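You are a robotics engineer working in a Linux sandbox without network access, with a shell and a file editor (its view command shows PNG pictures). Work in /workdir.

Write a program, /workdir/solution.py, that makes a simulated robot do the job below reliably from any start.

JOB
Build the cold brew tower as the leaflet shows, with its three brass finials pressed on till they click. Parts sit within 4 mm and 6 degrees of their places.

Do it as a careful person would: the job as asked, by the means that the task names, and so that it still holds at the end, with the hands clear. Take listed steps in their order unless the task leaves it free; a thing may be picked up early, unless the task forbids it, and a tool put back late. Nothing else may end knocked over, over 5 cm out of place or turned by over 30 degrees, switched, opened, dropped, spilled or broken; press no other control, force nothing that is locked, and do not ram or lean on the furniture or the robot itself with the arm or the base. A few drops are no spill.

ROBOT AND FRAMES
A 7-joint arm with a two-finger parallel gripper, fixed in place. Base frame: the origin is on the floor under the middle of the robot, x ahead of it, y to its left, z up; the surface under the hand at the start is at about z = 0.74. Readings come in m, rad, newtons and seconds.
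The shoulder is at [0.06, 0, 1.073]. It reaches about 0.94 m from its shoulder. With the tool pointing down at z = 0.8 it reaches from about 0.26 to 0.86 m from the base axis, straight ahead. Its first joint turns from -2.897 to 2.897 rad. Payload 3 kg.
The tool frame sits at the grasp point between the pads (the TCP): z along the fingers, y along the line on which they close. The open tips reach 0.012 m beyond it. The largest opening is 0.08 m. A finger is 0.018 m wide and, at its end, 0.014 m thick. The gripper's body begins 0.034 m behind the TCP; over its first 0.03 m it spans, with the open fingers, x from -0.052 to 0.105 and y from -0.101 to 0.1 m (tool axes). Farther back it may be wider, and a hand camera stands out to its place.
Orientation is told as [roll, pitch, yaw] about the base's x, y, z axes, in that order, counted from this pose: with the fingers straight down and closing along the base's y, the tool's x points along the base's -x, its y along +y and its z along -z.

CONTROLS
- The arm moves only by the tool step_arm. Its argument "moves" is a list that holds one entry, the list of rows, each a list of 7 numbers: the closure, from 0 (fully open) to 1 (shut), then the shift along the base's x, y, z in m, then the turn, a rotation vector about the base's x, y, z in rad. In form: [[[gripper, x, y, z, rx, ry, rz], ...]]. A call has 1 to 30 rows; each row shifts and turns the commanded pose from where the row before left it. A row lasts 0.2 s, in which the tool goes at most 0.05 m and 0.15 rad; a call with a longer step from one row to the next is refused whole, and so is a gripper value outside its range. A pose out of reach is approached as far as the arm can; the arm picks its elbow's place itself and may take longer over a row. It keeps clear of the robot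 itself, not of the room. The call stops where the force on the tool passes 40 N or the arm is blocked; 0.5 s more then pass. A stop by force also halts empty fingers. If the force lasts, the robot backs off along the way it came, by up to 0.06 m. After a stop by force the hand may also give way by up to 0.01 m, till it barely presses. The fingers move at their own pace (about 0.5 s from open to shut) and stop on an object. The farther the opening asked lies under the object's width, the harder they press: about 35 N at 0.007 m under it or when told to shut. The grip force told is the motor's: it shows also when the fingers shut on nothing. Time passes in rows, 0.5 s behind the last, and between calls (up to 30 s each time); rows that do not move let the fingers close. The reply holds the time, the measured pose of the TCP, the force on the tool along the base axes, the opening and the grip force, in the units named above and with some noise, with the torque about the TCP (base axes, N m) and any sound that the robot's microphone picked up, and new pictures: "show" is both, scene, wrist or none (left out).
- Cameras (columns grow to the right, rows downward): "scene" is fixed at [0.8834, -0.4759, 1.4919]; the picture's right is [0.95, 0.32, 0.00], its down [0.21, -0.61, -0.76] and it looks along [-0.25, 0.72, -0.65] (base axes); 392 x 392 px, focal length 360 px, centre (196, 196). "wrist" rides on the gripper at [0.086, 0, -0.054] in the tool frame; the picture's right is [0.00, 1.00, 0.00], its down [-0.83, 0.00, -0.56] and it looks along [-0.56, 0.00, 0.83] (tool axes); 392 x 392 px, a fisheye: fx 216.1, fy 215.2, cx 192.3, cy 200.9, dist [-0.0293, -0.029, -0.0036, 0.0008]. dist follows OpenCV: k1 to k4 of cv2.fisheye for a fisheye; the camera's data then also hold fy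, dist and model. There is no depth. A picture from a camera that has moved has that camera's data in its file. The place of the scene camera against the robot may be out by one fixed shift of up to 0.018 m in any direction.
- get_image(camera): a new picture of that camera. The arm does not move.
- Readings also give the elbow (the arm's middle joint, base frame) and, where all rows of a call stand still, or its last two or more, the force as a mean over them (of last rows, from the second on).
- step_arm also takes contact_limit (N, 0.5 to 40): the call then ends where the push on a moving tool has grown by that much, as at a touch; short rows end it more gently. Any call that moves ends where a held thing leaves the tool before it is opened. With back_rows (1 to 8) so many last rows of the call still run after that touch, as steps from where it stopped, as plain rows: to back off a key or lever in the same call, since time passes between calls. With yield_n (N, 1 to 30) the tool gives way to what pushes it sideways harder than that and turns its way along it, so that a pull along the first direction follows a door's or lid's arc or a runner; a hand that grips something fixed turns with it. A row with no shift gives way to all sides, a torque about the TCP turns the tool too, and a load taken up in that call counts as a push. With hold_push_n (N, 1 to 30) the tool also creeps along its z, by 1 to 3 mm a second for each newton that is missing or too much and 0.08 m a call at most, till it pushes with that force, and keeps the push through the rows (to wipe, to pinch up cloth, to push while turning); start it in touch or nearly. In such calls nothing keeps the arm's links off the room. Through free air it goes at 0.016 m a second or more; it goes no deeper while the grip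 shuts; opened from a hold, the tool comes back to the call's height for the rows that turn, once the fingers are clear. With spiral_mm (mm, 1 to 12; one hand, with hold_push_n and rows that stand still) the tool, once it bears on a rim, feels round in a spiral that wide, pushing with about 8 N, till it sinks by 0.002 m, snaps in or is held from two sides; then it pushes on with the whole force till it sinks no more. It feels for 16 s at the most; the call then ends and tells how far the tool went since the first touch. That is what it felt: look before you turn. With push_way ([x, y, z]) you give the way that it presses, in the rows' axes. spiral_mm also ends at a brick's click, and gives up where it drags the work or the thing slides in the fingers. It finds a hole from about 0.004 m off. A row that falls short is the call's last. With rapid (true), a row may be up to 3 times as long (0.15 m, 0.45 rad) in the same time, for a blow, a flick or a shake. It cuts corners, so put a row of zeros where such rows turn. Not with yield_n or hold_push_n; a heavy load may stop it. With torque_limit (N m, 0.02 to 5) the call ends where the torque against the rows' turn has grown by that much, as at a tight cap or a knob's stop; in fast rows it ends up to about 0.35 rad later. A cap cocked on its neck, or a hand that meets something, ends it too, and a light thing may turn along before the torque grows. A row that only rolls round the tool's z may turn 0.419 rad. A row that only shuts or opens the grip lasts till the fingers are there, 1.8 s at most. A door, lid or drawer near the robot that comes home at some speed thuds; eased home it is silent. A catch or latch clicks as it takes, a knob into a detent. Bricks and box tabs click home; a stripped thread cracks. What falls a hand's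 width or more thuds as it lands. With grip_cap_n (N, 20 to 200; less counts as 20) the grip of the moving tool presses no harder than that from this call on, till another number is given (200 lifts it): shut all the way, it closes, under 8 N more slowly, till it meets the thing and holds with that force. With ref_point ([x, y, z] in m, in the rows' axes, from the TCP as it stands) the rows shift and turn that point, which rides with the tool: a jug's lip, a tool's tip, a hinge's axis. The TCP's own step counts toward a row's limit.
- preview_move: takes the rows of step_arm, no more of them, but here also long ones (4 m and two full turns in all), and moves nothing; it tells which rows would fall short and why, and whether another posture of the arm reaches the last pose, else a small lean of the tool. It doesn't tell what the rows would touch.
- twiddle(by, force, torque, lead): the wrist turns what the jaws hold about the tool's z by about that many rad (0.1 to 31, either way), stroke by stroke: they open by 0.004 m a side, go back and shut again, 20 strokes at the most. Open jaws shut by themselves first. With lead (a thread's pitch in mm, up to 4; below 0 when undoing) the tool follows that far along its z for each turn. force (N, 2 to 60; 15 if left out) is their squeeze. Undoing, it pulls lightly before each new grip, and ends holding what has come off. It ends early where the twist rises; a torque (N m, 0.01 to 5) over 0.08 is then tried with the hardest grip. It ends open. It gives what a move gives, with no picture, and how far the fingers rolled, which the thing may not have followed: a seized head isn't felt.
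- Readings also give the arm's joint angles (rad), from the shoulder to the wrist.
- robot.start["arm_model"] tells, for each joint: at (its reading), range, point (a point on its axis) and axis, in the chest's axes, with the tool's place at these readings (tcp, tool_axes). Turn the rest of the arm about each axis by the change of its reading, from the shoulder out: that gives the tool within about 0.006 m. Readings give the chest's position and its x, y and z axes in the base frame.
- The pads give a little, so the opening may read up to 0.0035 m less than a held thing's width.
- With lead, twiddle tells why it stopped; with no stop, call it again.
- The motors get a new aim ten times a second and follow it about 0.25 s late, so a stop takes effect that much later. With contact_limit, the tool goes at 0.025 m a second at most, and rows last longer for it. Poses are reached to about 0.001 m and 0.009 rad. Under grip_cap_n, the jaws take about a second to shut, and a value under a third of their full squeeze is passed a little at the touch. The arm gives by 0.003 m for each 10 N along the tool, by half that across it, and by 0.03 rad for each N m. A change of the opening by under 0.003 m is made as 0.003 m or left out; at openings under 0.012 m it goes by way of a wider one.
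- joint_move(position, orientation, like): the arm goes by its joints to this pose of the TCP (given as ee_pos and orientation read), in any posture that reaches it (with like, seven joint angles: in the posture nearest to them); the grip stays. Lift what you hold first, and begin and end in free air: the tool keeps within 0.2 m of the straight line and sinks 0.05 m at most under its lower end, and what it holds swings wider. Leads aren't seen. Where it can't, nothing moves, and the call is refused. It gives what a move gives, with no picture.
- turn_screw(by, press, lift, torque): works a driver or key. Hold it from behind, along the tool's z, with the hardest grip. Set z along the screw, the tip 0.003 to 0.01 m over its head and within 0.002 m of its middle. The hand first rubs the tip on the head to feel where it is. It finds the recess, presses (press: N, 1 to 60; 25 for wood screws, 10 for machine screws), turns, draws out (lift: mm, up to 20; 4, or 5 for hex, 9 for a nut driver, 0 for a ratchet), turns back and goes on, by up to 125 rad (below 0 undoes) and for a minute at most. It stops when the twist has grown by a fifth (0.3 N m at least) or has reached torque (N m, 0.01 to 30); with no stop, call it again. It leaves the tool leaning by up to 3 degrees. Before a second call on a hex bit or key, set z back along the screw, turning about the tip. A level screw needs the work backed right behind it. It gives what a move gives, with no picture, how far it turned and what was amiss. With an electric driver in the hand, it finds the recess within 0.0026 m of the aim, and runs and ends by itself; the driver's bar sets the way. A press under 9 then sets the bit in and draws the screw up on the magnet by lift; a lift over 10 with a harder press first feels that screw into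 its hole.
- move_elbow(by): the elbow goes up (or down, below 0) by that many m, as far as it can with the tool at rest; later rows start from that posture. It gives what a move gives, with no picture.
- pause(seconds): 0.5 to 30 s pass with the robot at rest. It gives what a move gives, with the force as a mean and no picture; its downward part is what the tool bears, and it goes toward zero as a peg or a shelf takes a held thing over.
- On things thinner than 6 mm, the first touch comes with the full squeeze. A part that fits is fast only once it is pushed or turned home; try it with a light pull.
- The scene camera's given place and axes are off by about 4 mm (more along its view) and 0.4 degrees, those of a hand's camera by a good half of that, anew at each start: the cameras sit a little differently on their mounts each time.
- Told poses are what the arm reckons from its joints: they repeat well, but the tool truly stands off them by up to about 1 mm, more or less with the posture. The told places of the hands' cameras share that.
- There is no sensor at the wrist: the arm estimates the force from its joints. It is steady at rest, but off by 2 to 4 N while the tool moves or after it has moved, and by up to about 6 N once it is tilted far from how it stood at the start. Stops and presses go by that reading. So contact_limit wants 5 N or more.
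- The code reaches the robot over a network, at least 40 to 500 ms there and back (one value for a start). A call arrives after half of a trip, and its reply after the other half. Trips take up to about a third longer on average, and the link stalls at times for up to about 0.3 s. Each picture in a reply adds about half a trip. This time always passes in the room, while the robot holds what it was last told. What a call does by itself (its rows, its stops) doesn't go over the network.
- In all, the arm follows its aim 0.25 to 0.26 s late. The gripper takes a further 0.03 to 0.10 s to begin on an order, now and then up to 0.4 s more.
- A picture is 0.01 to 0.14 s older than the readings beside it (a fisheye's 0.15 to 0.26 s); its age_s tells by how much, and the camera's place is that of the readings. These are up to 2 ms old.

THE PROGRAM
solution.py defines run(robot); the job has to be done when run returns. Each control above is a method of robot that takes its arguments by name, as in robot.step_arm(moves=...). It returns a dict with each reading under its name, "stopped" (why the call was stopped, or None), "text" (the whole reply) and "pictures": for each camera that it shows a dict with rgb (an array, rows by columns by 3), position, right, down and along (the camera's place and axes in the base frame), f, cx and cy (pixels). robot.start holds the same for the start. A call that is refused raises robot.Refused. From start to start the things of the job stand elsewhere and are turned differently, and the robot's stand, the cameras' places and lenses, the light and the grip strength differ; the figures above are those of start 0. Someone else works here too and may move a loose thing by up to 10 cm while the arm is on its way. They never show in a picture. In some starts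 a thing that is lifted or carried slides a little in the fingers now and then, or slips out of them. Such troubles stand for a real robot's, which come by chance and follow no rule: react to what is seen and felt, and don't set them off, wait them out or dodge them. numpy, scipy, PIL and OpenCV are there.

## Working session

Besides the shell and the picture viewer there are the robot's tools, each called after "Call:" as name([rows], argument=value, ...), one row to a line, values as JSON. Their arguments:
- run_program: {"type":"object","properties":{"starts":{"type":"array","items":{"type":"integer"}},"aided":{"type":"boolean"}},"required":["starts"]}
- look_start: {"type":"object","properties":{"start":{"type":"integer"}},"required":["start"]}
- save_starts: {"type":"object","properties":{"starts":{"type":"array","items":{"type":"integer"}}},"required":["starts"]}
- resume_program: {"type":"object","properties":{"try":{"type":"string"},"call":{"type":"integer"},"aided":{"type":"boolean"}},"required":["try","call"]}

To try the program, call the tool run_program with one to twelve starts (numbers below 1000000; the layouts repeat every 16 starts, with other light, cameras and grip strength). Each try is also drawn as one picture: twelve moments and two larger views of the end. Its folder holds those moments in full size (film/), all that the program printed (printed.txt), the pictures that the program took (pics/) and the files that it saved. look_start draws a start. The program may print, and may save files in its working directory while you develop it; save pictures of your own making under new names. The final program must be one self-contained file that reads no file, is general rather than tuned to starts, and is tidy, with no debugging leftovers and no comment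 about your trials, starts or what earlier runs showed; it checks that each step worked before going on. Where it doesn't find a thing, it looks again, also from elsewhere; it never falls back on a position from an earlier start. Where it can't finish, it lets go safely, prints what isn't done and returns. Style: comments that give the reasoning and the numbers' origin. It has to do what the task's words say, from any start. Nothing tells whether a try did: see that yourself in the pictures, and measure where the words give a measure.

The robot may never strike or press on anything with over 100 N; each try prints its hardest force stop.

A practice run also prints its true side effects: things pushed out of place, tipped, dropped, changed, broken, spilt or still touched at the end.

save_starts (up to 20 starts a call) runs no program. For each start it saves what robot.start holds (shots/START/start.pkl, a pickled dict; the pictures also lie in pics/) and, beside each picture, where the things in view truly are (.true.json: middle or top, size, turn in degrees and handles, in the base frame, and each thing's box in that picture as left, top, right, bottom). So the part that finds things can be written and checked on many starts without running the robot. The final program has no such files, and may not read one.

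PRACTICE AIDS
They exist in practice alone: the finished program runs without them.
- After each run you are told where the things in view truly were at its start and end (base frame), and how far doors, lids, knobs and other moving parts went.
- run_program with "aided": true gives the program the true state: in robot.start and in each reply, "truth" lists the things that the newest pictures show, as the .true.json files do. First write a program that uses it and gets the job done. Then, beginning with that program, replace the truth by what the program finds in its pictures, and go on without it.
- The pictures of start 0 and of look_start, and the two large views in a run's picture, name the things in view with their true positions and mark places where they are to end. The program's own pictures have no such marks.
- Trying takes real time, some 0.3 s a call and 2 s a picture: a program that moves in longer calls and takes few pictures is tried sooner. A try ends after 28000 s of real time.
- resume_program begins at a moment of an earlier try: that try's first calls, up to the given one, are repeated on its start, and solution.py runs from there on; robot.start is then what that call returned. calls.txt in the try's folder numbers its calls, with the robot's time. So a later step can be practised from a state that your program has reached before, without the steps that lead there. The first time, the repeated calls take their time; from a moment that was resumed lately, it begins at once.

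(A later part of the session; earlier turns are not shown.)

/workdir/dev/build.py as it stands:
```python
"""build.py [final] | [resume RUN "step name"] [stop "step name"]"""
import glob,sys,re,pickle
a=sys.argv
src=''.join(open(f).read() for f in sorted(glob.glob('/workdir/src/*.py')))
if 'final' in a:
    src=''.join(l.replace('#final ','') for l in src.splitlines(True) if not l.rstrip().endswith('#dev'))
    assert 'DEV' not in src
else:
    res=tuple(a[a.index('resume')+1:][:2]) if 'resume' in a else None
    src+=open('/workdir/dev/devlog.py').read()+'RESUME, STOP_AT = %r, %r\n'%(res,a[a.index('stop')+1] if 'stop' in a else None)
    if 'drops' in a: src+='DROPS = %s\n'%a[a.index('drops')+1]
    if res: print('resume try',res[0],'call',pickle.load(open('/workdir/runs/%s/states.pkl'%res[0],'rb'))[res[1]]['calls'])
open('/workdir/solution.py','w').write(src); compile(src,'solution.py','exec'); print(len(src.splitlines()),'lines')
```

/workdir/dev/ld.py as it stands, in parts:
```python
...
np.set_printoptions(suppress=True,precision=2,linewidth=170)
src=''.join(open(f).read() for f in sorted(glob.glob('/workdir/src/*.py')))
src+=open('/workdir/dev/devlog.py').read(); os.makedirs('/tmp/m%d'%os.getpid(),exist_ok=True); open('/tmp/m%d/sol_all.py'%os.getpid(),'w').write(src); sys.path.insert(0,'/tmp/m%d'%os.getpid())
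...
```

```bash
cd /workdir/dev && for h in 0 1; do OMP_NUM_THREADS=1 timeout 575 python3 mc2.py $h 3 'finial 3;needle' > /tmp/b$h.txt 2>&1 & done; wait; cat /tmp/b[01].txt | awk '{print $1,$3}' | sort | uniq -c; grep -h FAIL /tmp/b[01].txt | cut -c1-170; grep -hc shove /tmp/b[01].txt
```

```text
      4 FAIL finial
     12 FAIL needle
     44 OK finial
     36 OK needle
FAIL 029_start48 needle 1 r 0.65 dbase 0.10 rel 2.3 t 3 ['NOSHOVE 1s']
FAIL 029_start50 needle 1 r 0.73 dbase 0.19 rel -2.6 t 23 ['NOSHOVE 11s']
FAIL 029_start52 needle 2 r 0.65 dbase 0.10 rel -0.8 t 11 ['NOSHOVE 5s']
FAIL 029_start56 finial 3 2 r 0.57 dbase 0.11 rel 0.1 t 10 ['NOSHOVE 4s']
FAIL 029_start56 needle 2 r 0.72 dbase 0.13 rel 3.1 t 5 ['shove 0.04 p0.5 0s', 'shove 0.04 p0.5 0s', 'NOSHOVE 0s']
FAIL 029_start58 needle 0 r 0.77 dbase 0.22 rel -0.3 t 4 ['NOSHOVE 2s']
FAIL 032_start76 finial 3 0 r 0.66 dbase 0.12 rel 3.0 t 42 ['shove 0.07 p0.8 3s', 'NOSHOVE 13s']
FAIL 029_start49 finial 3 1 r 0.63 dbase 0.11 rel -2.3 t 16 ['NOSHOVE 8s']
FAIL 029_start51 needle 0 r 0.75 dbase 0.12 rel -0.4 t 6 ['NOSHOVE 2s']
FAIL 029_start51 needle 1 r 0.77 dbase 0.15 rel 2.3 t 4 ['shove 0.07 p0.5 0s', 'NOSHOVE 0s']
FAIL 029_start51 needle 2 r 0.71 dbase 0.10 rel 2.5 t 3 ['NOSHOVE 1s']
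FAIL 029_start53 finial 3 1 r 0.48 dbase 0.10 rel 0.1 t 11 ['NOSHOVE 5s']
FAIL 029_start53 needle 1 r 0.70 dbase 0.16 rel 2.9 t 6 ['shove 0.04 p0.5 0s', 'shove 0.04 p0.5 0s', 'NOSHOVE 0s']
FAIL 029_start53 needle 2 r 0.75 dbase 0.22 rel -0.7 t 5 ['NOSHOVE 2s']
FAIL 029_start55 needle 0 r 0.65 dbase 0.10 rel -1.1 t 7 ['NOSHOVE 3s']
FAIL 032_start75 needle 2 r 0.71 dbase 0.22 rel -0.2 t 3 ['shove 0.04 p0.0 0s', 'NOSHOVE 0s']
12
15
```

```bash
cd /workdir/dev && sed -i "s#glob.glob('/workdir/src/\*.py')#glob.glob(os.environ.get('SRC','/workdir/src')+'/*.py')#" ld.py && grep -h FAIL /tmp/b[01].txt | cut -c6- > /tmp/only.txt && cp /tmp/only.txt /tmp/only_needle.txt; for h in 0 1; do SRC=/workdir/dev/src_v8b_backup OMP_NUM_THREADS=1 timeout 575 python3 mc2.py $h 3 'needle' > /tmp/d$h.txt 2>&1 & done; wait; cat /tmp/d[01].txt | awk '{print $1,$3}' | sort | uniq -c; grep -h FAIL /tmp/d[01].txt | cut -c1-170; grep -n '"needle"' -A3 ../src/a_shapes.py
```

```text
     13 FAIL needle
     35 OK needle
FAIL 029_start48 needle 1 r 0.65 dbase 0.10 rel 2.3 t 11 ['NOSHOVE 9s']
FAIL 029_start50 needle 1 r 0.73 dbase 0.19 rel -2.6 t 6 ['NOSHOVE 5s']
FAIL 029_start52 needle 2 r 0.65 dbase 0.10 rel -0.8 t 8 ['NOSHOVE 7s']
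FAIL 029_start56 needle 2 r 0.72 dbase 0.13 rel 3.1 t 5 ['shove 0.04 p0.5 0s', 'shove 0.04 p0.5 0s', 'NOSHOVE 0s']
FAIL 029_start58 needle 0 r 0.77 dbase 0.22 rel -0.3 t 1 ['NOSHOVE 0s']
FAIL 032_start76 needle 1 r 0.75 dbase 0.20 rel -0.7 t 7 ['shove 0.04 p0.8 2s', 'NOSHOVE 2s']
FAIL 029_start51 needle 0 r 0.75 dbase 0.12 rel -0.4 t 3 ['NOSHOVE 2s']
FAIL 029_start51 needle 1 r 0.77 dbase 0.15 rel 2.3 t 3 ['shove 0.07 p0.5 0s', 'NOSHOVE 0s']
FAIL 029_start51 needle 2 r 0.71 dbase 0.10 rel 2.5 t 1 ['NOSHOVE 0s']
FAIL 029_start53 needle 1 r 0.70 dbase 0.16 rel 2.9 t 5 ['shove 0.04 p0.5 0s', 'shove 0.04 p0.5 0s', 'NOSHOVE 0s']
FAIL 029_start53 needle 2 r 0.75 dbase 0.22 rel -0.7 t 2 ['NOSHOVE 0s']
FAIL 029_start55 needle 0 r 0.65 dbase 0.10 rel -1.1 t 7 ['NOSHOVE 6s']
FAIL 032_start75 needle 2 r 0.71 dbase 0.22 rel -0.2 t 2 ['shove 0.04 p0.0 0s', 'NOSHOVE 0s']
198:               + [("needle", (0.075, 0.025, 0.006))])
199-
200-SHAPES = {
201-    "base": Shape(0.026, [(0, 0, 0.09, 0.004, 0.026)],
--
207:    "needle": Shape(0.105, [(0, 0, PIN, 0.0023, 0.104), (0, 0, 0.003, 0, 0.105)],
208-                    [ring(0.0039, 0.105), ring(PIN, 0.0023)], [(0, 0, PIN, 0.0023, 0.104)],
209-                    width=2 * PIN, tips=0.075, lies=(np.pi / 2,)),
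210-    "coaster": Shape(0.016, [(0, 0, 0.0289, 0, 0.016)],
```

```bash
cd /workdir && rm -rf dev/src_v9d_backup && cp -r src dev/src_v9d_backup && python3 dev/build.py final && python3 dev/lint.py; awk 'length>120{print FILENAME": "FNR": "length}' solution.py; wc -l solution.py; md5sum solution.py; diff <(cat dev/solution_v8b_final.py) solution.py
```

```text
2363 lines
  no doc __init__
  no doc __init__
  no doc __init__
  no doc __init__
  no doc __init__
2363 lines; over 120: 0 over 130: 0 max 120
2363 solution.py
f2616a9e4a5d38965fbd4d491e0cf72f  solution.py
582a583,595
> def material(kind, warm, green, light):
>     """How much a colour, told against the table's, is that of the kind.  Each limit lies
>     between the two; steel is told from the warm shadows beside wood by its lightness."""
>     pale, brass = ramp(warm, 0.08, 0.15) * ramp(warm, 0.5, 0.35), ramp(warm, 0.35, 0.65) * ramp(green, -0.01, 0.04)
>     return {"red lid": ramp(warm, 0.3, 0.6) * ramp(green, -0.12, -0.2),
>             "blue lid": ramp(warm, -0.15, -0.3),
>             "coaster": ramp(warm, 0.5, 0.68) * ramp(green, -0.05, -0.015),
>             "white lid": pale * ramp(light, 0.1, 0.35),
>             "filter": pale * ramp(light, -0.5, -0.25),
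>             "finial": brass,
>             "needle": brass}.get(kind, ramp(warm, 0.08, 0.25))    # a post is of both wood and brass
> 
> 
694,702c707
<         height = {"filter": 0.004, "finial": 0.012}.get(kind, 0.016)
<         warm, green, light = self.layer(height)
<         pale = ramp(warm, 0.08, 0.15) * ramp(warm, 0.5, 0.35)
<         material = {"red lid": ramp(warm, 0.3, 0.6) * ramp(green, -0.12, -0.2),
<                     "blue lid": ramp(warm, -0.15, -0.3),
<                     "coaster": ramp(warm, 0.5, 0.68) * ramp(green, -0.05, -0.015),
<                     "white lid": pale * ramp(light, 0.1, 0.35),
<                     "filter": pale * ramp(light, -0.5, -0.25),
<                     "finial": ramp(warm, 0.35, 0.65) * ramp(green, -0.01, 0.04)}[kind]
---
>         alike = material(kind, *self.layer({"filter": 0.004, "finial": 0.012}.get(kind, 0.016)))
704c709
<         return (ring_mean(material, hole, r - 0.001) - ring_mean(material, r + 0.004, r + 0.012)) \
---
>         return (ring_mean(alike, hole, r - 0.001) - ring_mean(alike, r + 0.004, r + 0.012)) \
752,753c757,758
<         weight = np.array([(1 + 0.7 * strangeness(view, colours, row, others, room)) * view.shows(view.project(row))
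<                            for row in axis])
---
>         weight = np.array([(1 + 0.7 * strangeness(view, colours, kind, row, others, room))
>                            * view.shows(view.project(row)) for row in axis])
768,770c773,775
< def strangeness(view, colours, points, others, room):
<     """1 where the view shows wood or metal at the points although their sight lines
<     end on the bare table, -1 where it shows the table, 0 where it cannot tell."""
---
> def strangeness(view, colours, kind, points, others, room):
>     """1 where the view shows the rod's material at the points although their sight lines
>     end on the bare table, -1 where it shows something else, 0 where it cannot tell."""
774,775c779,780
<     warm = ramp(sample(colours, uv)[:, 0], 0.08, 0.25)
<     return view.shows(uv) * (warm * bare - (1 - warm) * ~hidden(points, view.eye, cylinders_of(others)))
---
>     alike = material(kind, *sample(colours, uv).T)
>     return view.shows(uv) * (alike * bare - (1 - alike) * ~hidden(points, view.eye, cylinders_of(others)))
815c820
<     """The two best of some ways to lie, each shifted to where it fits best."""
---
>     """The possible ones of some ways to lie, best first, each shifted to where it fits best."""
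821c826
<     return [part for _, part in sorted(tried, key=lambda way: -way[0]) if can_be(part, others, room)][:2]
---
>     return [part for _, part in sorted(tried, key=lambda way: -way[0]) if can_be(part, others, room)]
840,842c845,847
< def recognise(views, part, others, room, middle, reach, guesses):
<     """The pose of the part that puts most of its outline on edges, and the share
<     that does.  Guesses are tried, and what the map shows round the middle."""
---
> def recognise(views, part, others, room, middle, reach, guesses, refuted):
>     """The pose of the part that puts most of its outline on edges, and the share that
>     does.  Guesses are tried, and what the map shows round the middle, but for refuted poses."""
850,851c855,857
<             fits += [fit_lying(views, way, others)
<                      for way in likeliest(nearest_views(views, place)[:1], toppled(place), others, room, 0.016)]
---
>             ways = likeliest(nearest_views(views, place)[:1], toppled(place), others, room, 0.016)
>             # Seen end-on, a finial looks much the same however it is turned.
>             fits += [fit_lying(views, way, others) for way in ways[:6 if part.kind == "finial" else 2]]
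854c860
<         for way in likeliest(views, propped(rod, views[-1].eye), others, room, 0.002):
---
>         for way in likeliest(views, propped(rod, views[-1].eye), others, room, 0.002)[:2]:
859c865,869
<     for found, support in (fit for fit in fits if can_be(fit[0], others, room)):
---
>     for found, support in fits:
>         if not can_be(found, others, room) or any(
>                 apart(found.middle, wrong.middle) < 0.008 and found.axes[:, 2] @ wrong.axes[:, 2] > 0.95
>                 for wrong in refuted):
>             continue
863c873,874
<             # that, and tells the long pin from the short tenon.
---
>             # that, and tells the long pin from the short tenon.  The filter's disc
>             # doubles its outline, so its stem counts twice to keep the same weight.
865c876,877
<             support += 0.4 * sum(strangeness(*seen, axis, others, room).sum() for seen in table.views) / points - 0.06
---
>             colour = sum(strangeness(*seen, part.kind, axis, others, room).sum() for seen in table.views)
>             support += 0.4 * (1 + (part.kind == "filter")) * colour / points - 0.06
917a930,933
>     def resembles(self, other):
>         """Whether the two poses are within 0.01 m and about 0.3 rad."""
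>         return np.linalg.norm(self.tcp - other.tcp) < 0.01 and np.linalg.norm(self.axes - other.axes) < 0.42
> 
1420a1437
>         self.blocked = []    # poses that the fingers could not get down to
1432,1434c1449,1453
<             room = self.room.shaft(pose.moved(spare * UP), rise, balls, cylinders)
<             if room >= TIGHT and min(room, AMPLE) - cost > best[0]:
<                 best = min(room, AMPLE) - cost, pose
---
>             room = min(self.room.shaft(pose.moved(spare * UP), rise, balls, cylinders), AMPLE)
>             # What has stopped the fingers is not on the map, so the room counts less each time.
>             room -= 0.004 * sum(pose.resembles(other) for other in self.blocked)
>             if room >= TIGHT and room - cost > best[0]:
>                 best = room - cost, pose
1506c1525,1526
<         reach, a lying part is swung round by one end.  None if there are none."""
---
>         reach, they push with their edge, or swing a lying rod round by one end.
>         None if there are no such poses."""
1508,1512c1528,1533
<         for share, (way, length) in product((0, 0.35, -0.35) if part.lying else (0,), self.shifts(part, others)):
<             if share and abs(way @ part.axes[:, 2]) > 0.5:    # the fingers would slide along it
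<                 continue
<             touch = (part.middle + share * part.shape.height * part.axes[:, 2])[:2]
<             along, aside = ((own[:, :2] - touch) @ [way[:2], [way[1], -way[0]]]).T
---
>         beside = others[(others[:, 3] < part.lowest + 0.01) & (others[:, 4] > part.lowest + 0.003)]
>         for side, (way, length) in product((0, 0.65, -0.65, 1, -1), self.shifts(part, others)):
>             across = cross(way, UP)
>             crosswise = part.lying and abs(way @ part.axes[:, 2]) < 0.5    # else the fingers would slide along it
>             touch = part.middle + side * max(0.35 * part.shape.height * crosswise, 0.011) * across
>             along, aside = ((own[:, :2] - touch[:2]) @ np.c_[way[:2], across[:2]]).T
1513a1535,1536
>             if distance_to(touch + (span(0.006, 0.006)[:, None] - rear) * way, beside).min(initial=1) < 0.012:
>                 continue
1515c1538
<                 pose = facing(np.r_[touch, part.lowest + 0.003 + tips_under_pads(pitch)] - rear * way, twist, pitch)
---
>                 pose = facing(np.r_[touch[:2], part.lowest + 0.003 + tips_under_pads(pitch)] - rear * way, twist, pitch)
1593c1616
<         its turn, or at least be moved, then or now.  The rack is emptied last."""
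---
>         its turn, or at least be lifted, then or now, or pushed.  The rack is emptied last."""
1598c1621,1622
<                           lambda gone: any(self.lifting(part, without(now, *gone)))):
---
>                           lambda gone: any(self.lifting(part, without(now, *gone))),
>                           lambda gone: not part.racked and self.shoving(part, without(now, *gone))):
1612a1637
> SIDES = (0.0, np.pi, np.pi / 2, -np.pi / 2)    # twists that put the camera on each side of the fingers
1630a1656,1657
>         self.in_vain = 0      # searches in a row that found nothing
>         self.refuted = []     # poses in which a part could not be taken, so that it may have been misread
1668,1669c1695,1696
<         """Straight up to the pose's height.  After a push, the first try only
<         takes the load off, as the commanded pose lies deep."""
---
>         """Straight up to the pose's height, or as far as the arm reaches.  After a
>         push, the first try only takes the load off, as the commanded pose lies deep."""
1672c1699,1701
<                 self.go([replace(pose, tcp=self.arm.pose.at_height(pose.tcp[2]).tcp)], step=0.006)
---
>                 why = self.attempt([replace(pose, tcp=self.arm.pose.at_height(pose.tcp[2]).tcp)], step=0.006)
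>                 if why and not why.startswith("out of reach"):
>                     raise Trouble(why)
1862c1891,1892
<         until something fits the part's outline and still does from close by."""
---
>         until something fits the part's outline and still does from close by.  After a
>         search in vain, the next looks from another side and makes do with a little less."""
1863a1894
>         twist, enough = SIDES[self.in_vain % 4], max(SURE - 0.02 * self.in_vain, SEEN)
1865c1896
<             if not (pose := self.outlook(facing(stop, 0.0), stop, TABLE + max(part.shape.height + 0.06, 0.21))):
---
>             if not (pose := self.outlook(facing(stop, twist), stop, TABLE + max(part.shape.height + 0.06, 0.21))):
1868c1899
<             found, support = recognise(views[-3:], part, others, self.room, stop, 0.22, guesses)
---
>             found, support = recognise(views[-3:], part, others, self.room, stop, 0.22, guesses, self.refuted)
1878,1879c1909,1911
<             found, support = recognise(views[-2:], part, others, self.room, found.middle, 0.1, [found])
<             if support >= SURE and max(self.locate(found, view, others)[1] for view in views[-2:]) >= SEEN:
---
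>             found, support = recognise(views[-2:], part, others, self.room, found.middle, 0.1, [found], self.refuted)
>             if support >= enough and max(self.locate(found, view, others)[1] for view in views[-2:]) >= SEEN:
>                 self.in_vain = 0
1880a1913
>         self.in_vain, self.refuted = self.in_vain + 1, []
1882a1916,1920
>     def doubt(self, part):
>         """Have the part sought anew, in any pose but the believed one."""
>         self.refuted.append(replace(part))
>         self.missing.append((part, []))
> 
1913,1915c1951,1953
< # A long part may also have swung between the pads, which moves its foot along x.
< PECKS = [np.zeros(3)] * 2 + [r * heading(sixth * np.pi / 3) for r in (0.0009, 0.0018) for sixth in (0, 3, 1, 4, 2, 5)]
< SWINGS = [np.array([x, 0, 0]) for x in (0.003, -0.003, 0.005, -0.005)]
---
> # A long part has more likely swung between the pads, which moves its foot along x.
> PECKS = [r * heading(sixth * np.pi / 3) for r in (0.0009, 0.0018) for sixth in (0, 3, 1, 4, 2, 5)]
> SWINGS = [np.array([x, 0, 0]) for x in (0.003, -0.003, 0.0055, -0.0055, 0.008, -0.008)]
1976a2015
>             self.planner.blocked.append(pose)
1981a2021
>             self.doubt(part)
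2109c2149
<         for tries, peck in enumerate(PECKS + SWINGS * (self.held.shape.tips > 0.055)):
---
>         for tries, peck in enumerate([np.zeros(3)] * 2 + SWINGS * (self.held.shape.tips > 0.055) + PECKS):
2167,2168c2207,2210
<         part = step.seat(self.tower)
<         part = replace(part, at=np.r_[self.held_part().at[:2], part.at[2]])
---
>         seat, foot = step.seat(self.tower), self.held_part().at
>         # No hole has 2.5 mm of play: a part that went in farther aside hung askew in the fingers.
>         askew = step.gates[-1] and apart(foot, seat.at) > 0.0025
>         part = replace(seat, at=seat.at if askew else np.r_[foot[:2], seat.at[2]])
2227c2269,2270
<         even be lifted is pushed, once its turn has come."""
---
>         even be lifted is pushed, once its turn has come.  If that fails too, it may
>         not lie where it seems to."""
2240a2284,2286
>                 for part in candidates:
>                     if part.lying:
>                         self.doubt(part)
2249a2296
>         self.refuted = []
2259,2260c2306,2307
<         """Begin an action again after each trouble, six times at the most."""
<         for _ in range(6):
---
>         """Begin an action again after each trouble, eight times at the most."""
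>         for _ in range(8):
```

Call:
run_program(starts=[142,143,144,145,146,147,148,149,150,151,152,153])

```text
start 142: the program ran to its end; ended at 1060 s after 488 calls; force stops 0; side effects: none; picture: runs/046_start142/film.png
truly, at the start (base frame, m): round tower base middle [0.485, 0.369, 0.753], turned -46.0 degrees; long walnut post middle [0.41, 0.713, 0.829], turned -57.0 degrees; short beech post middle [0.381, 0.665, 0.825], turned -57.0 degrees; long walnut post middle [0.437, 0.671, 0.829], turned -57.0 degrees; short beech post middle [0.408, 0.623, 0.825], turned -57.0 degrees; long walnut post middle [0.464, 0.628, 0.829], turned -57.0 degrees; short beech post middle [0.435, 0.58, 0.825], turned -57.0 degrees; three-armed shelf middle [0.32, 0.513, 0.746], turned -134.0 degrees; three-armed shelf middle [0.195, 0.732, 0.746], turned 39.0 degrees; cork coaster middle [0.493, 0.148, 0.748], turned 60.0 degrees; straight glass carafe middle [0.576, 0.219, 0.776], turned 113.0 degrees; white drip lid middle [0.677, -0.048, 0.748], turned 84.0 degrees; short grounds glass middle [0.733, 0.426, 0.768], turned 154.0 degrees; stemmed steel filter middle [0.66, 0.078, 0.78], turned 11.0 degrees; red shower lid middle [0.773, 0.206, 0.748], turned 164.0 degrees; tall water glass middle [0.628, 0.47, 0.777], turned 140.0 degrees
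truly, at the end (base frame, m): round tower base middle [0.485, 0.369, 0.753], turned -46.0 degrees; long walnut post middle [0.42, 0.388, 0.831], turned -73.0 degrees; short beech post middle [0.42, 0.388, 0.959], turned -75.0 degrees; long walnut post middle [0.502, 0.302, 0.831], turned -103.0 degrees; short beech post middle [0.534, 0.416, 0.959], turned -97.0 degrees; long walnut post middle [0.534, 0.416, 0.831], turned -73.0 degrees; short beech post middle [0.501, 0.303, 0.959], turned -100.0 degrees; three-armed shelf middle [0.498, 0.381, 0.892], turned -46.0 degrees; three-armed shelf middle [0.498, 0.38, 1.004], turned -46.0 degrees; cork coaster middle [0.485, 0.369, 0.77], turned 85.0 degrees; straight glass carafe middle [0.485, 0.369, 0.81], turned 146.0 degrees; white drip lid middle [0.484, 0.369, 0.848], turned 134.0 degrees; short grounds glass middle [0.485, 0.37, 0.906], turned 143.0 degrees; stemmed steel filter middle [0.485, 0.37, 0.923], turned 45.0 degrees; red shower lid middle [0.486, 0.37, 0.936], turned -161.0 degrees; tall water glass middle [0.486, 0.368, 1.027], turned 142.0 degrees
The tower is built.

start 143: the program ran to its end; ended at 1207 s after 306 calls; force stops 0; side effects: none; picture: runs/046_start143/film.png
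truly, at the start (base frame, m): round tower base middle [0.438, 0.368, 0.753], turned -45.0 degrees; long walnut post middle [0.413, 0.79, 0.829], turned -79.0 degrees; short beech post middle [0.369, 0.755, 0.825], turned -79.0 degrees; long walnut post middle [0.423, 0.74, 0.829], turned -79.0 degrees; short beech post middle [0.378, 0.706, 0.825], turned -79.0 degrees; long walnut post middle [0.432, 0.691, 0.829], turned -79.0 degrees; short beech post middle [0.388, 0.657, 0.825], turned -79.0 degrees; three-armed shelf middle [0.195, 0.401, 0.746], turned -58.0 degrees; three-armed shelf middle [0.108, 0.684, 0.746], turned 11.0 degrees; cork coaster middle [0.59, 0.011, 0.748], turned -46.0 degrees; straight glass carafe middle [0.56, 0.468, 0.776], turned -23.0 degrees; white drip lid middle [0.751, 0.291, 0.748], turned -126.0 degrees; short grounds glass middle [0.602, 0.131, 0.768], turned 50.0 degrees; stemmed steel filter middle [0.675, 0.319, 0.78], turned -37.0 degrees; red shower lid middle [0.752, 0.096, 0.748], turned -62.0 degrees; tall water glass middle [0.8, 0.206, 0.777], turned 69.0 degrees
truly, at the end (base frame, m): round tower base middle [0.438, 0.368, 0.753], turned -45.0 degrees; long walnut post middle [0.413, 0.79, 0.829], turned -79.0 degrees; short beech post middle [0.369, 0.755, 0.825], turned -79.0 degrees; long walnut post middle [0.423, 0.74, 0.829], turned -79.0 degrees; short beech post middle [0.378, 0.706, 0.825], turned -79.0 degrees; long walnut post middle [0.172, 0.036, 0.055], turned 175.0 degrees; short beech post middle [0.388, 0.657, 0.825], turned -79.0 degrees; three-armed shelf middle [0.189, 0.403, 0.746], turned -55.0 degrees; three-armed shelf middle [0.108, 0.684, 0.746], turned 11.0 degrees; cork coaster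 middle [0.59, 0.011, 0.748], turned -46.0 degrees; straight glass carafe middle [0.56, 0.468, 0.776], turned -23.0 degrees; white drip lid middle [0.751, 0.291, 0.748], turned -126.0 degrees; short grounds glass middle [0.602, 0.131, 0.768], turned 50.0 degrees; stemmed steel filter middle [0.675, 0.319, 0.78], turned -37.0 degrees; red shower lid middle [0.752, 0.096, 0.748], turned -62.0 degrees; tall water glass middle [0.8, 0.206, 0.777], turned 69.0 degrees
walnut post 1: the walnut post slipped out of the fingers
walnut post 1: the walnut post slipped out of the fingers
walnut post 1: the walnut post is nowhere to be seen
walnut post 1: the walnut post is nowhere to be seen
walnut post 1: the walnut post is nowhere to be seen
walnut post 1: the walnut post is nowhere to be seen
walnut post 1: the walnut post is nowhere to be seen
walnut post 1: the walnut post is nowhere to be seen
Not done: gave up on the walnut post 1; still to be placed: walnut post 1, walnut post 2, walnut post 3, coaster, carafe, white lid, lower shelf, grounds glass, filter, red lid, beech post 1, beech post 2, beech post 3, upper shelf, finial 1, finial 2, finial 3, water glass, needle, blue lid

start 144: the program ran to its end; ended at 1229 s after 522 calls; force stops 0; side effects: none; picture: runs/046_start144/film.png
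truly, at the start (base frame, m): round tower base middle [0.605, 0.228, 0.753], turned -60.0 degrees; long walnut post middle [0.5, 0.581, 0.829], turned -7.0 degrees; short beech post middle [0.518, 0.528, 0.825], turned -7.0 degrees; long walnut post middle [0.55, 0.574, 0.829], turned -7.0 degrees; short beech post middle [0.568, 0.522, 0.825], turned -7.0 degrees; long walnut post middle [0.599, 0.568, 0.829], turned -7.0 degrees; short beech post middle [0.617, 0.515, 0.825], turned -7.0 degrees; three-armed shelf middle [0.415, 0.35, 0.746], turned -26.0 degrees; three-armed shelf middle [0.219, 0.493, 0.746], turned 26.0 degrees; cork coaster middle [0.483, 0.075, 0.748], turned 148.0 degrees; straight glass carafe middle [0.815, 0.062, 0.776], turned 33.0 degrees; white drip lid middle [0.61, -0.087, 0.748], turned 27.0 degrees; short grounds glass middle [0.697, -0.054, 0.768], turned -24.0 degrees; stemmed steel filter middle [0.941, 0.036, 0.78], turned -149.0 degrees; red shower lid middle [0.75, 0.127, 0.748], turned 10.0 degrees; tall water glass middle [0.815, -0.056, 0.777], turned 59.0 degrees
truly, at the end (base frame, m): round tower base middle [0.605, 0.228, 0.753], turned -60.0 degrees; long walnut post middle [0.545, 0.262, 0.831], turned -31.0 degrees; short beech post middle [0.545, 0.262, 0.959], turned -28.0 degrees; long walnut post middle [0.663, 0.263, 0.831], turned -13.0 degrees; short beech post middle [0.664, 0.263, 0.959], turned -19.0 degrees; long walnut post middle [0.605, 0.16, 0.831], turned -18.0 degrees; short beech post middle [0.605, 0.16, 0.959], turned -24.0 degrees; three-armed shelf middle [0.62, 0.237, 0.892], turned -59.0 degrees; three-armed shelf middle [0.619, 0.237, 1.004], turned -59.0 degrees; cork coaster middle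 [0.605, 0.228, 0.77], turned 170.0 degrees; straight glass carafe middle [0.604, 0.228, 0.81], turned 30.0 degrees; white drip lid middle [0.605, 0.229, 0.848], turned 67.0 degrees; short grounds glass middle [0.606, 0.229, 0.906], turned 3.0 degrees; stemmed steel filter middle [0.606, 0.228, 0.923], turned 172.0 degrees; red shower lid middle [0.607, 0.229, 0.936], turned 43.0 degrees; tall water glass middle [0.604, 0.227, 1.027], turned 86.0 degrees
The tower is built.

start 145: the program ran to its end; ended at 1459 s after 612 calls; force stops 0; side effects: none; picture: runs/046_start145/film.png
truly, at the start (base frame, m): round tower base middle [0.546, 0.288, 0.753], turned -135.0 degrees; long walnut post middle [0.368, 0.665, 0.829], turned -7.0 degrees; short beech post middle [0.387, 0.612, 0.825], turned -7.0 degrees; long walnut post middle [0.418, 0.659, 0.829], turned -7.0 degrees; short beech post middle [0.436, 0.606, 0.825], turned -7.0 degrees; long walnut post middle [0.467, 0.652, 0.829], turned -7.0 degrees; short beech post middle [0.486, 0.6, 0.825], turned -7.0 degrees; three-armed shelf middle [0.308, 0.355, 0.746], turned -22.0 degrees; three-armed shelf middle [0.127, 0.516, 0.746], turned 93.0 degrees; cork coaster middle [0.42, 0.11, 0.748], turned -54.0 degrees; straight glass carafe middle [0.437, 0.204, 0.776], turned -40.0 degrees; white drip lid middle [0.739, -0.136, 0.748], turned -124.0 degrees; short grounds glass middle [0.536, 0.046, 0.768], turned 60.0 degrees; stemmed steel filter middle [0.787, 0.171, 0.78], turned 58.0 degrees; red shower lid middle [0.682, 0.018, 0.748], turned -52.0 degrees; tall water glass middle [0.706, 0.408, 0.777], turned -105.0 degrees
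truly, at the end (base frame, m): round tower base middle [0.546, 0.288, 0.753], turned -135.0 degrees; long walnut post middle [0.48, 0.27, 0.831], turned -40.0 degrees; short beech post middle [0.479, 0.27, 0.959], turned -47.0 degrees; long walnut post middle [0.563, 0.353, 0.831], turned -2.0 degrees; short beech post middle [0.563, 0.353, 0.959], turned -10.0 degrees; long walnut post middle [0.593, 0.239, 0.831], turned -10.0 degrees; short beech post middle [0.593, 0.239, 0.959], turned -17.0 degrees; three-armed shelf middle [0.55, 0.304, 0.892], turned -15.0 degrees; three-armed shelf middle [0.529, 0.283, 1.004], turned 105.0 degrees; cork coaster middle [0.546, 0.288, 0.77], turned -65.0 degrees; straight glass carafe middle [0.546, 0.287, 0.81], turned 7.0 degrees; white drip lid middle [0.546, 0.288, 0.848], turned -36.0 degrees; short grounds glass middle [0.546, 0.288, 0.906], turned 85.0 degrees; stemmed steel filter middle [0.547, 0.288, 0.923], turned 22.0 degrees; red shower lid middle [0.547, 0.289, 0.936], turned -23.0 degrees; tall water glass middle [0.545, 0.287, 1.027], turned -106.0 degrees
filter: the filter slipped out of the fingers
filter: the filter slipped out of the fingers
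blue lid: the blue lid slipped out of the fingers
The tower is built.

start 146: the program ran to its end; ended at 1808 s after 712 calls; force stops 0; side effects: tower finial2 on the floor; picture: runs/046_start146/film.png
truly, at the start (base frame, m): round tower base middle [0.519, 0.288, 0.753], turned -54.0 degrees; long walnut post middle [0.538, 0.714, 0.829], turned -63.0 degrees; short beech post middle [0.505, 0.669, 0.825], turned -63.0 degrees; long walnut post middle [0.561, 0.67, 0.829], turned -63.0 degrees; short beech post middle [0.527, 0.625, 0.825], turned -63.0 degrees; long walnut post middle [0.583, 0.625, 0.829], turned -63.0 degrees; short beech post middle [0.55, 0.58, 0.825], turned -63.0 degrees; three-armed shelf middle [0.34, 0.452, 0.746], turned -51.0 degrees; three-armed shelf middle [0.154, 0.63, 0.746], turned 90.0 degrees; cork coaster middle [0.617, 0.089, 0.748], turned -31.0 degrees; straight glass carafe middle [0.743, 0.229, 0.776], turned 93.0 degrees; white drip lid middle [0.725, -0.008, 0.748], turned -163.0 degrees; short grounds glass middle [0.536, 0.045, 0.768], turned -50.0 degrees; stemmed steel filter middle [0.591, -0.047, 0.78], turned -123.0 degrees; red shower lid middle [0.442, 0.095, 0.748], turned -20.0 degrees; tall water glass middle [0.887, 0.202, 0.777], turned -87.0 degrees
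truly, at the end (base frame, m): round tower base middle [0.519, 0.288, 0.753], turned -54.0 degrees; long walnut post middle [0.457, 0.316, 0.831], turned -81.0 degrees; short beech post middle [0.457, 0.315, 0.959], turned -81.0 degrees; long walnut post middle [0.574, 0.327, 0.831], turned -119.0 degrees; short beech post middle [0.574, 0.328, 0.959], turned -104.0 degrees; long walnut post middle [0.525, 0.22, 0.831], turned -108.0 degrees; short beech post middle [0.525, 0.22, 0.959], turned -108.0 degrees; three-armed shelf middle [0.533, 0.298, 0.892], turned -54.0 degrees; three-armed shelf middle [0.504, 0.295, 1.004], turned 65.0 degrees; cork coaster middle [0.52, 0.287, 0.77], turned 27.0 degrees; straight glass carafe middle [0.52, 0.287, 0.81], turned 118.0 degrees; white drip lid middle [0.52, 0.288, 0.848], turned -115.0 degrees; short grounds glass middle [0.519, 0.288, 0.906], turned -24.0 degrees; stemmed steel filter middle [0.52, 0.288, 0.923], turned -87.0 degrees; red shower lid middle [0.52, 0.289, 0.936], turned -2.0 degrees; tall water glass middle [0.781, -0.132, 0.778], turned -112.0 degrees
walnut post 1: the water glass slipped out of the fingers
carafe: the carafe slipped out of the fingers
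finial 3: the finial slipped out of the fingers
finial 3: the finial is nowhere to be seen
finial 3: the finial is nowhere to be seen
finial 3: the finial is nowhere to be seen
finial 3: the finial is nowhere to be seen
finial 3: the finial is nowhere to be seen
finial 3: the finial is nowhere to be seen
finial 3: the finial is nowhere to be seen
Not done: gave up on the finial 3; still to be placed: finial 3, water glass, needle, blue lid

start 147: the program ran to its end; ended at 1213 s after 499 calls; force stops 0; side effects: none; picture: runs/046_start147/film.png
truly, at the start (base frame, m): round tower base middle [0.575, 0.424, 0.753], turned 51.0 degrees; long walnut post middle [0.34, 0.65, 0.829], turned -23.0 degrees; short beech post middle [0.343, 0.594, 0.825], turned -23.0 degrees; long walnut post middle [0.386, 0.63, 0.829], turned -23.0 degrees; short beech post middle [0.389, 0.575, 0.825], turned -23.0 degrees; long walnut post middle [0.432, 0.611, 0.829], turned -23.0 degrees; short beech post middle [0.435, 0.555, 0.825], turned -23.0 degrees; three-armed shelf middle [0.31, 0.388, 0.746], turned 49.0 degrees; three-armed shelf middle [0.128, 0.513, 0.746], turned -13.0 degrees; cork coaster middle [0.651, -0.117, 0.748], turned -78.0 degrees; straight glass carafe middle [0.665, 0.0, 0.776], turned -168.0 degrees; white drip lid middle [0.537, 0.036, 0.748], turned -150.0 degrees; short grounds glass middle [0.686, 0.092, 0.768], turned -45.0 degrees; stemmed steel filter middle [0.61, 0.116, 0.78], turned 12.0 degrees; red shower lid middle [0.355, 0.202, 0.748], turned -132.0 degrees; tall water glass middle [0.729, 0.167, 0.777], turned 69.0 degrees
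truly, at the end (base frame, m): round tower base middle [0.575, 0.424, 0.753], turned 51.0 degrees; long walnut post middle [0.522, 0.467, 0.831], turned -45.0 degrees; short beech post middle [0.522, 0.467, 0.959], turned -43.0 degrees; long walnut post middle [0.638, 0.448, 0.831], turned 2.0 degrees; short beech post middle [0.638, 0.448, 0.959], turned -6.0 degrees; long walnut post middle [0.564, 0.356, 0.831], turned -7.0 degrees; short beech post middle [0.563, 0.356, 0.959], turned -5.0 degrees; three-armed shelf middle [0.561, 0.435, 0.892], turned 51.0 degrees; three-armed shelf middle [0.591, 0.43, 1.004], turned -69.0 degrees; cork coaster middle [0.575, 0.423, 0.77], turned -15.0 degrees; straight glass carafe middle [0.574, 0.423, 0.81], turned -145.0 degrees; white drip lid middle [0.575, 0.423, 0.848], turned -131.0 degrees; short grounds glass middle [0.574, 0.424, 0.906], turned -24.0 degrees; stemmed steel filter middle [0.573, 0.424, 0.923], turned 40.0 degrees; red shower lid middle [0.574, 0.424, 0.936], turned -127.0 degrees; tall water glass middle [0.575, 0.424, 1.027], turned 94.0 degrees
The tower is built.

start 148: the program ran to its end; ended at 1176 s after 507 calls; force stops 0; side effects: none; picture: runs/046_start148/film.png
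truly, at the start (base frame, m): round tower base middle [0.47, 0.373, 0.753], turned -131.0 degrees; long walnut post middle [0.366, 0.75, 0.829], turned -13.0 degrees; short beech post middle [0.379, 0.696, 0.825], turned -13.0 degrees; long walnut post middle [0.414, 0.739, 0.829], turned -13.0 degrees; short beech post middle [0.427, 0.684, 0.825], turned -13.0 degrees; long walnut post middle [0.463, 0.727, 0.829], turned -13.0 degrees; short beech post middle [0.476, 0.673, 0.825], turned -13.0 degrees; three-armed shelf middle [0.272, 0.495, 0.746], turned -2.0 degrees; three-armed shelf middle [0.133, 0.664, 0.746], turned 77.0 degrees; cork coaster middle [0.661, 0.091, 0.748], turned 8.0 degrees; straight glass carafe middle [0.608, 0.514, 0.776], turned -131.0 degrees; white drip lid middle [0.455, 0.059, 0.748], turned 11.0 degrees; short grounds glass middle [0.517, 0.195, 0.768], turned 8.0 degrees; stemmed steel filter middle [0.607, 0.287, 0.78], turned 140.0 degrees; red shower lid middle [0.562, 0.023, 0.748], turned 174.0 degrees; tall water glass middle [0.58, 0.618, 0.777], turned 153.0 degrees
truly, at the end (base frame, m): round tower base middle [0.47, 0.373, 0.753], turned -131.0 degrees; long walnut post middle [0.521, 0.328, 0.831], turned -16.0 degrees; short beech post middle [0.521, 0.329, 0.959], turned -10.0 degrees; long walnut post middle [0.406, 0.351, 0.831], turned -29.0 degrees; short beech post middle [0.406, 0.351, 0.959], turned -26.0 degrees; three-armed shelf middle [0.473, 0.39, 0.892], turned -11.0 degrees; three-armed shelf middle [0.454, 0.368, 1.004], turned 109.0 degrees; cork coaster middle [0.47, 0.374, 0.77], turned 80.0 degrees; straight glass carafe middle [0.471, 0.374, 0.81], turned -104.0 degrees; white drip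 lid middle [0.471, 0.375, 0.848], turned 83.0 degrees; short grounds glass middle [0.47, 0.373, 0.906], turned 27.0 degrees; stemmed steel filter middle [0.471, 0.374, 0.923], turned 154.0 degrees; red shower lid middle [0.471, 0.373, 0.936], turned -147.0 degrees; tall water glass middle [0.471, 0.375, 1.028], turned -168.0 degrees; brass valve needle middle [0.471, 0.375, 1.047], turned -29.0 degrees; blue water lid middle [0.472, 0.375, 1.067], turned 143.0 degrees
finial 2: the finial slipped out of the fingers
finial 2: the finial slipped out of the fingers
blue lid: the blue lid slipped out of the fingers
The tower is built.

start 149: the program ran to its end; ended at 1061 s after 504 calls; force stops 0; side effects: none; picture: runs/046_start149/film.png
truly, at the start (base frame, m): round tower base middle [0.368, 0.438, 0.753], turned -45.0 degrees; long walnut post middle [0.265, 0.773, 0.829], turned -25.0 degrees; short beech post middle [0.266, 0.717, 0.825], turned -25.0 degrees; long walnut post middle [0.31, 0.752, 0.829], turned -25.0 degrees; short beech post middle [0.311, 0.696, 0.825], turned -25.0 degrees; long walnut post middle [0.355, 0.73, 0.829], turned -25.0 degrees; short beech post middle [0.356, 0.674, 0.825], turned -25.0 degrees; three-armed shelf middle [0.183, 0.596, 0.746], turned -48.0 degrees; three-armed shelf middle [0.028, 0.785, 0.746], turned 24.0 degrees; cork coaster middle [0.662, 0.22, 0.748], turned -155.0 degrees; straight glass carafe middle [0.434, 0.193, 0.776], turned 148.0 degrees; white drip lid middle [0.469, 0.068, 0.748], turned 34.0 degrees; short grounds glass middle [0.709, 0.088, 0.768], turned -139.0 degrees; stemmed steel filter middle [0.475, 0.356, 0.78], turned 142.0 degrees; red shower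 lid middle [0.576, 0.122, 0.748], turned -130.0 degrees; tall water glass middle [0.49, 0.534, 0.777], turned 104.0 degrees
truly, at the end (base frame, m): round tower base middle [0.368, 0.438, 0.753], turned -45.0 degrees; long walnut post middle [0.302, 0.456, 0.831], turned -38.0 degrees; short beech post middle [0.302, 0.456, 0.959], turned -37.0 degrees; long walnut post middle [0.416, 0.487, 0.831], turned -73.0 degrees; short beech post middle [0.385, 0.372, 0.959], turned -87.0 degrees; long walnut post middle [0.385, 0.372, 0.831], turned 6.0 degrees; short beech post middle [0.416, 0.487, 0.959], turned -58.0 degrees; three-armed shelf middle [0.38, 0.451, 0.892], turned -45.0 degrees; three-armed shelf middle [0.351, 0.443, 1.004], turned 75.0 degrees; cork coaster middle [0.368, 0.439, 0.77], turned -128.0 degrees; straight glass carafe middle [0.367, 0.439, 0.81], turned 167.0 degrees; white drip lid middle [0.367, 0.439, 0.848], turned 71.0 degrees; short grounds glass middle [0.367, 0.439, 0.906], turned -92.0 degrees; stemmed steel filter middle [0.368, 0.439, 0.923], turned 76.0 degrees; red shower lid middle [0.366, 0.438, 0.936], turned -59.0 degrees; tall water glass middle [0.368, 0.439, 1.027], turned 109.0 degrees
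The tower is built.

start 150: the program ran to its end; ended at 1151 s after 513 calls; force stops 0; side effects: none; picture: runs/046_start150/film.png
truly, at the start (base frame, m): round tower base middle [0.509, 0.368, 0.753], turned -45.0 degrees; long walnut post middle [0.445, 0.761, 0.829], turned -73.0 degrees; short beech post middle [0.404, 0.723, 0.825], turned -73.0 degrees; long walnut post middle [0.459, 0.713, 0.829], turned -73.0 degrees; short beech post middle [0.419, 0.675, 0.825], turned -73.0 degrees; long walnut post middle [0.474, 0.665, 0.829], turned -73.0 degrees; short beech post middle [0.433, 0.627, 0.825], turned -73.0 degrees; three-armed shelf middle [0.331, 0.489, 0.746], turned -44.0 degrees; three-armed shelf middle [0.199, 0.639, 0.746], turned -17.0 degrees; cork coaster middle [0.687, 0.392, 0.748], turned 67.0 degrees; straight glass carafe middle [0.701, 0.234, 0.776], turned 151.0 degrees; white drip lid middle [0.668, 0.158, 0.748], turned 141.0 degrees; short grounds glass middle [0.773, 0.325, 0.768], turned 60.0 degrees; stemmed steel filter middle [0.578, 0.039, 0.78], turned 95.0 degrees; red shower lid middle [0.808, 0.028, 0.748], turned 79.0 degrees; tall water glass middle [0.555, 0.184, 0.777], turned -75.0 degrees
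truly, at the end (base frame, m): round tower base middle [0.509, 0.368, 0.753], turned -45.0 degrees; long walnut post middle [0.443, 0.385, 0.831], turned -81.0 degrees; short beech post middle [0.443, 0.385, 0.959], turned -93.0 degrees; long walnut post middle [0.557, 0.416, 0.831], turned -94.0 degrees; short beech post middle [0.558, 0.416, 0.959], turned -95.0 degrees; long walnut post middle [0.526, 0.302, 0.831], turned -108.0 degrees; short beech post middle [0.526, 0.302, 0.959], turned -100.0 degrees; three-armed shelf middle [0.522, 0.38, 0.892], turned -45.0 degrees; three-armed shelf middle [0.521, 0.379, 1.004], turned -45.0 degrees; cork coaster middle [0.51, 0.369, 0.77], turned 61.0 degrees; straight glass carafe middle [0.51, 0.368, 0.81], turned 177.0 degrees; white drip lid middle [0.51, 0.369, 0.848], turned 163.0 degrees; short grounds glass middle [0.509, 0.367, 0.906], turned 75.0 degrees; stemmed steel filter middle [0.51, 0.367, 0.923], turned 131.0 degrees; red shower lid middle [0.509, 0.367, 0.936], turned 116.0 degrees; tall water glass middle [0.508, 0.367, 1.027], turned -50.0 degrees
The tower is built.

start 151: the program ran to its end; ended at 1233 s after 516 calls; force stops 0; side effects: none; picture: runs/046_start151/film.png
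truly, at the start (base frame, m): round tower base middle [0.523, 0.316, 0.753], turned -45.0 degrees; long walnut post middle [0.551, 0.702, 0.829], turned -64.0 degrees; short beech post middle [0.517, 0.657, 0.825], turned -64.0 degrees; long walnut post middle [0.573, 0.657, 0.829], turned -64.0 degrees; short beech post middle [0.539, 0.612, 0.825], turned -64.0 degrees; long walnut post middle [0.595, 0.612, 0.829], turned -64.0 degrees; short beech post middle [0.561, 0.567, 0.825], turned -64.0 degrees; three-armed shelf middle [0.343, 0.408, 0.746], turned -142.0 degrees; three-armed shelf middle [0.201, 0.56, 0.746], turned 15.0 degrees; cork coaster middle [0.389, 0.238, 0.748], turned -23.0 degrees; straight glass carafe middle [0.593, -0.079, 0.776], turned 58.0 degrees; white drip lid middle [0.616, 0.164, 0.748], turned 173.0 degrees; short grounds glass middle [0.867, 0.08, 0.768], turned -23.0 degrees; stemmed steel filter middle [0.708, 0.107, 0.78], turned -122.0 degrees; red shower lid middle [0.704, -0.132, 0.748], turned -46.0 degrees; tall water glass middle [0.627, 0.029, 0.777], turned 176.0 degrees
truly, at the end (base frame, m): round tower base middle [0.523, 0.316, 0.753], turned -45.0 degrees; long walnut post middle [0.457, 0.333, 0.831], turned -79.0 degrees; short beech post middle [0.457, 0.333, 0.959], turned -79.0 degrees; long walnut post middle [0.571, 0.364, 0.831], turned -101.0 degrees; short beech post middle [0.571, 0.364, 0.959], turned -101.0 degrees; long walnut post middle [0.541, 0.25, 0.831], turned -106.0 degrees; short beech post middle [0.541, 0.25, 0.959], turned -105.0 degrees; three-armed shelf middle [0.528, 0.3, 0.892], turned -165.0 degrees; three-armed shelf middle [0.535, 0.327, 1.004], turned -45.0 degrees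; cork coaster middle [0.524, 0.316, 0.77], turned -11.0 degrees; straight glass carafe middle [0.525, 0.316, 0.81], turned 83.0 degrees; white drip lid middle [0.525, 0.316, 0.848], turned -97.0 degrees; short grounds glass middle [0.524, 0.316, 0.906], turned 6.0 degrees; stemmed steel filter middle [0.524, 0.316, 0.923], turned -97.0 degrees; red shower lid middle [0.524, 0.316, 0.936], turned -1.0 degrees; tall water glass middle [0.523, 0.315, 1.027], turned -154.0 degrees
The tower is built.

start 152: the program ran to its end; ended at 1065 s after 469 calls; force stops 0; side effects: none; picture: runs/046_start152/film.png
truly, at the start (base frame, m): round tower base middle [0.656, 0.293, 0.753], turned 49.0 degrees; long walnut post middle [0.483, 0.6, 0.829], turned -27.0 degrees; short beech post middle [0.482, 0.544, 0.825], turned -27.0 degrees; long walnut post middle [0.527, 0.577, 0.829], turned -27.0 degrees; short beech post middle [0.527, 0.522, 0.825], turned -27.0 degrees; long walnut post middle [0.572, 0.555, 0.829], turned -27.0 degrees; short beech post middle [0.571, 0.499, 0.825], turned -27.0 degrees; three-armed shelf middle [0.381, 0.314, 0.746], turned -14.0 degrees; three-armed shelf middle [0.171, 0.446, 0.746], turned 65.0 degrees; cork coaster middle [0.596, 0.136, 0.748], turned -61.0 degrees; straight glass carafe middle [0.673, 0.071, 0.776], turned -69.0 degrees; white drip lid middle [0.712, 0.0, 0.748], turned 43.0 degrees; short grounds glass middle [0.781, -0.099, 0.768], turned 18.0 degrees; stemmed steel filter middle [0.59, 0.008, 0.78], turned 93.0 degrees; red shower lid middle [0.638, -0.081, 0.748], turned -32.0 degrees; tall water glass middle [0.778, 0.171, 0.777], turned -79.0 degrees
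truly, at the end (base frame, m): round tower base middle [0.656, 0.293, 0.753], turned 49.0 degrees; long walnut post middle [0.605, 0.338, 0.831], turned -50.0 degrees; short beech post middle [0.606, 0.338, 0.959], turned -48.0 degrees; long walnut post middle [0.721, 0.315, 0.831], turned -13.0 degrees; short beech post middle [0.721, 0.315, 0.959], turned -20.0 degrees; long walnut post middle [0.643, 0.227, 0.831], turned -13.0 degrees; short beech post middle [0.643, 0.227, 0.959], turned -21.0 degrees; three-armed shelf middle [0.672, 0.298, 0.892], turned -71.0 degrees; three-armed shelf middle [0.644, 0.305, 1.004], turned 49.0 degrees; cork coaster middle [0.657, 0.294, 0.77], turned -45.0 degrees; straight glass carafe middle [0.657, 0.293, 0.81], turned -55.0 degrees; white drip lid middle [0.657, 0.293, 0.848], turned 84.0 degrees; short grounds glass middle [0.656, 0.293, 0.906], turned 52.0 degrees; stemmed steel filter middle [0.657, 0.293, 0.923], turned 119.0 degrees; red shower lid middle [0.656, 0.293, 0.936], turned 2.0 degrees; tall water glass middle [0.657, 0.293, 1.027], turned -66.0 degrees
The tower is built.

start 153: the program ran to its end; ended at 1121 s after 508 calls; force stops 0; side effects: none; picture: runs/046_start153/film.png
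truly, at the start (base frame, m): round tower base middle [0.648, 0.294, 0.753], turned -46.0 degrees; long walnut post middle [0.503, 0.686, 0.829], turned -49.0 degrees; short beech post middle [0.482, 0.634, 0.825], turned -49.0 degrees; long walnut post middle [0.536, 0.649, 0.829], turned -49.0 degrees; short beech post middle [0.515, 0.597, 0.825], turned -49.0 degrees; long walnut post middle [0.569, 0.611, 0.829], turned -49.0 degrees; short beech post middle [0.548, 0.559, 0.825], turned -49.0 degrees; three-armed shelf middle [0.452, 0.424, 0.746], turned -29.0 degrees; three-armed shelf middle [0.326, 0.603, 0.746], turned 46.0 degrees; cork coaster middle [0.706, 0.105, 0.748], turned -52.0 degrees; straight glass carafe middle [0.804, 0.122, 0.776], turned 74.0 degrees; white drip lid middle [0.521, 0.185, 0.748], turned -110.0 degrees; short grounds glass middle [0.769, 0.012, 0.768], turned -68.0 degrees; stemmed steel filter middle [0.85, 0.225, 0.78], turned -71.0 degrees; red shower lid middle [0.81, -0.101, 0.748], turned -107.0 degrees; tall water glass middle [0.906, 0.001, 0.777], turned 18.0 degrees
truly, at the end (base frame, m): round tower base middle [0.648, 0.294, 0.753], turned -46.0 degrees; long walnut post middle [0.582, 0.313, 0.831], turned -74.0 degrees; short beech post middle [0.664, 0.228, 0.959], turned -114.0 degrees; long walnut post middle [0.697, 0.342, 0.831], turned -104.0 degrees; short beech post middle [0.582, 0.313, 0.959], turned -70.0 degrees; long walnut post middle [0.664, 0.228, 0.831], turned -107.0 degrees; short beech post middle [0.697, 0.341, 0.959], turned -109.0 degrees; three-armed shelf middle [0.661, 0.307, 0.892], turned -46.0 degrees; three-armed shelf middle [0.631, 0.299, 1.004], turned 74.0 degrees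; cork coaster middle [0.648, 0.294, 0.77], turned -6.0 degrees; straight glass carafe middle [0.648, 0.294, 0.81], turned 111.0 degrees; white drip lid middle [0.648, 0.294, 0.848], turned -86.0 degrees; short grounds glass middle [0.649, 0.294, 0.906], turned -42.0 degrees; stemmed steel filter middle [0.648, 0.294, 0.923], turned -80.0 degrees; red shower lid middle [0.648, 0.294, 0.936], turned -71.0 degrees; tall water glass middle [0.647, 0.294, 1.027], turned 44.0 degrees
The tower is built.
```

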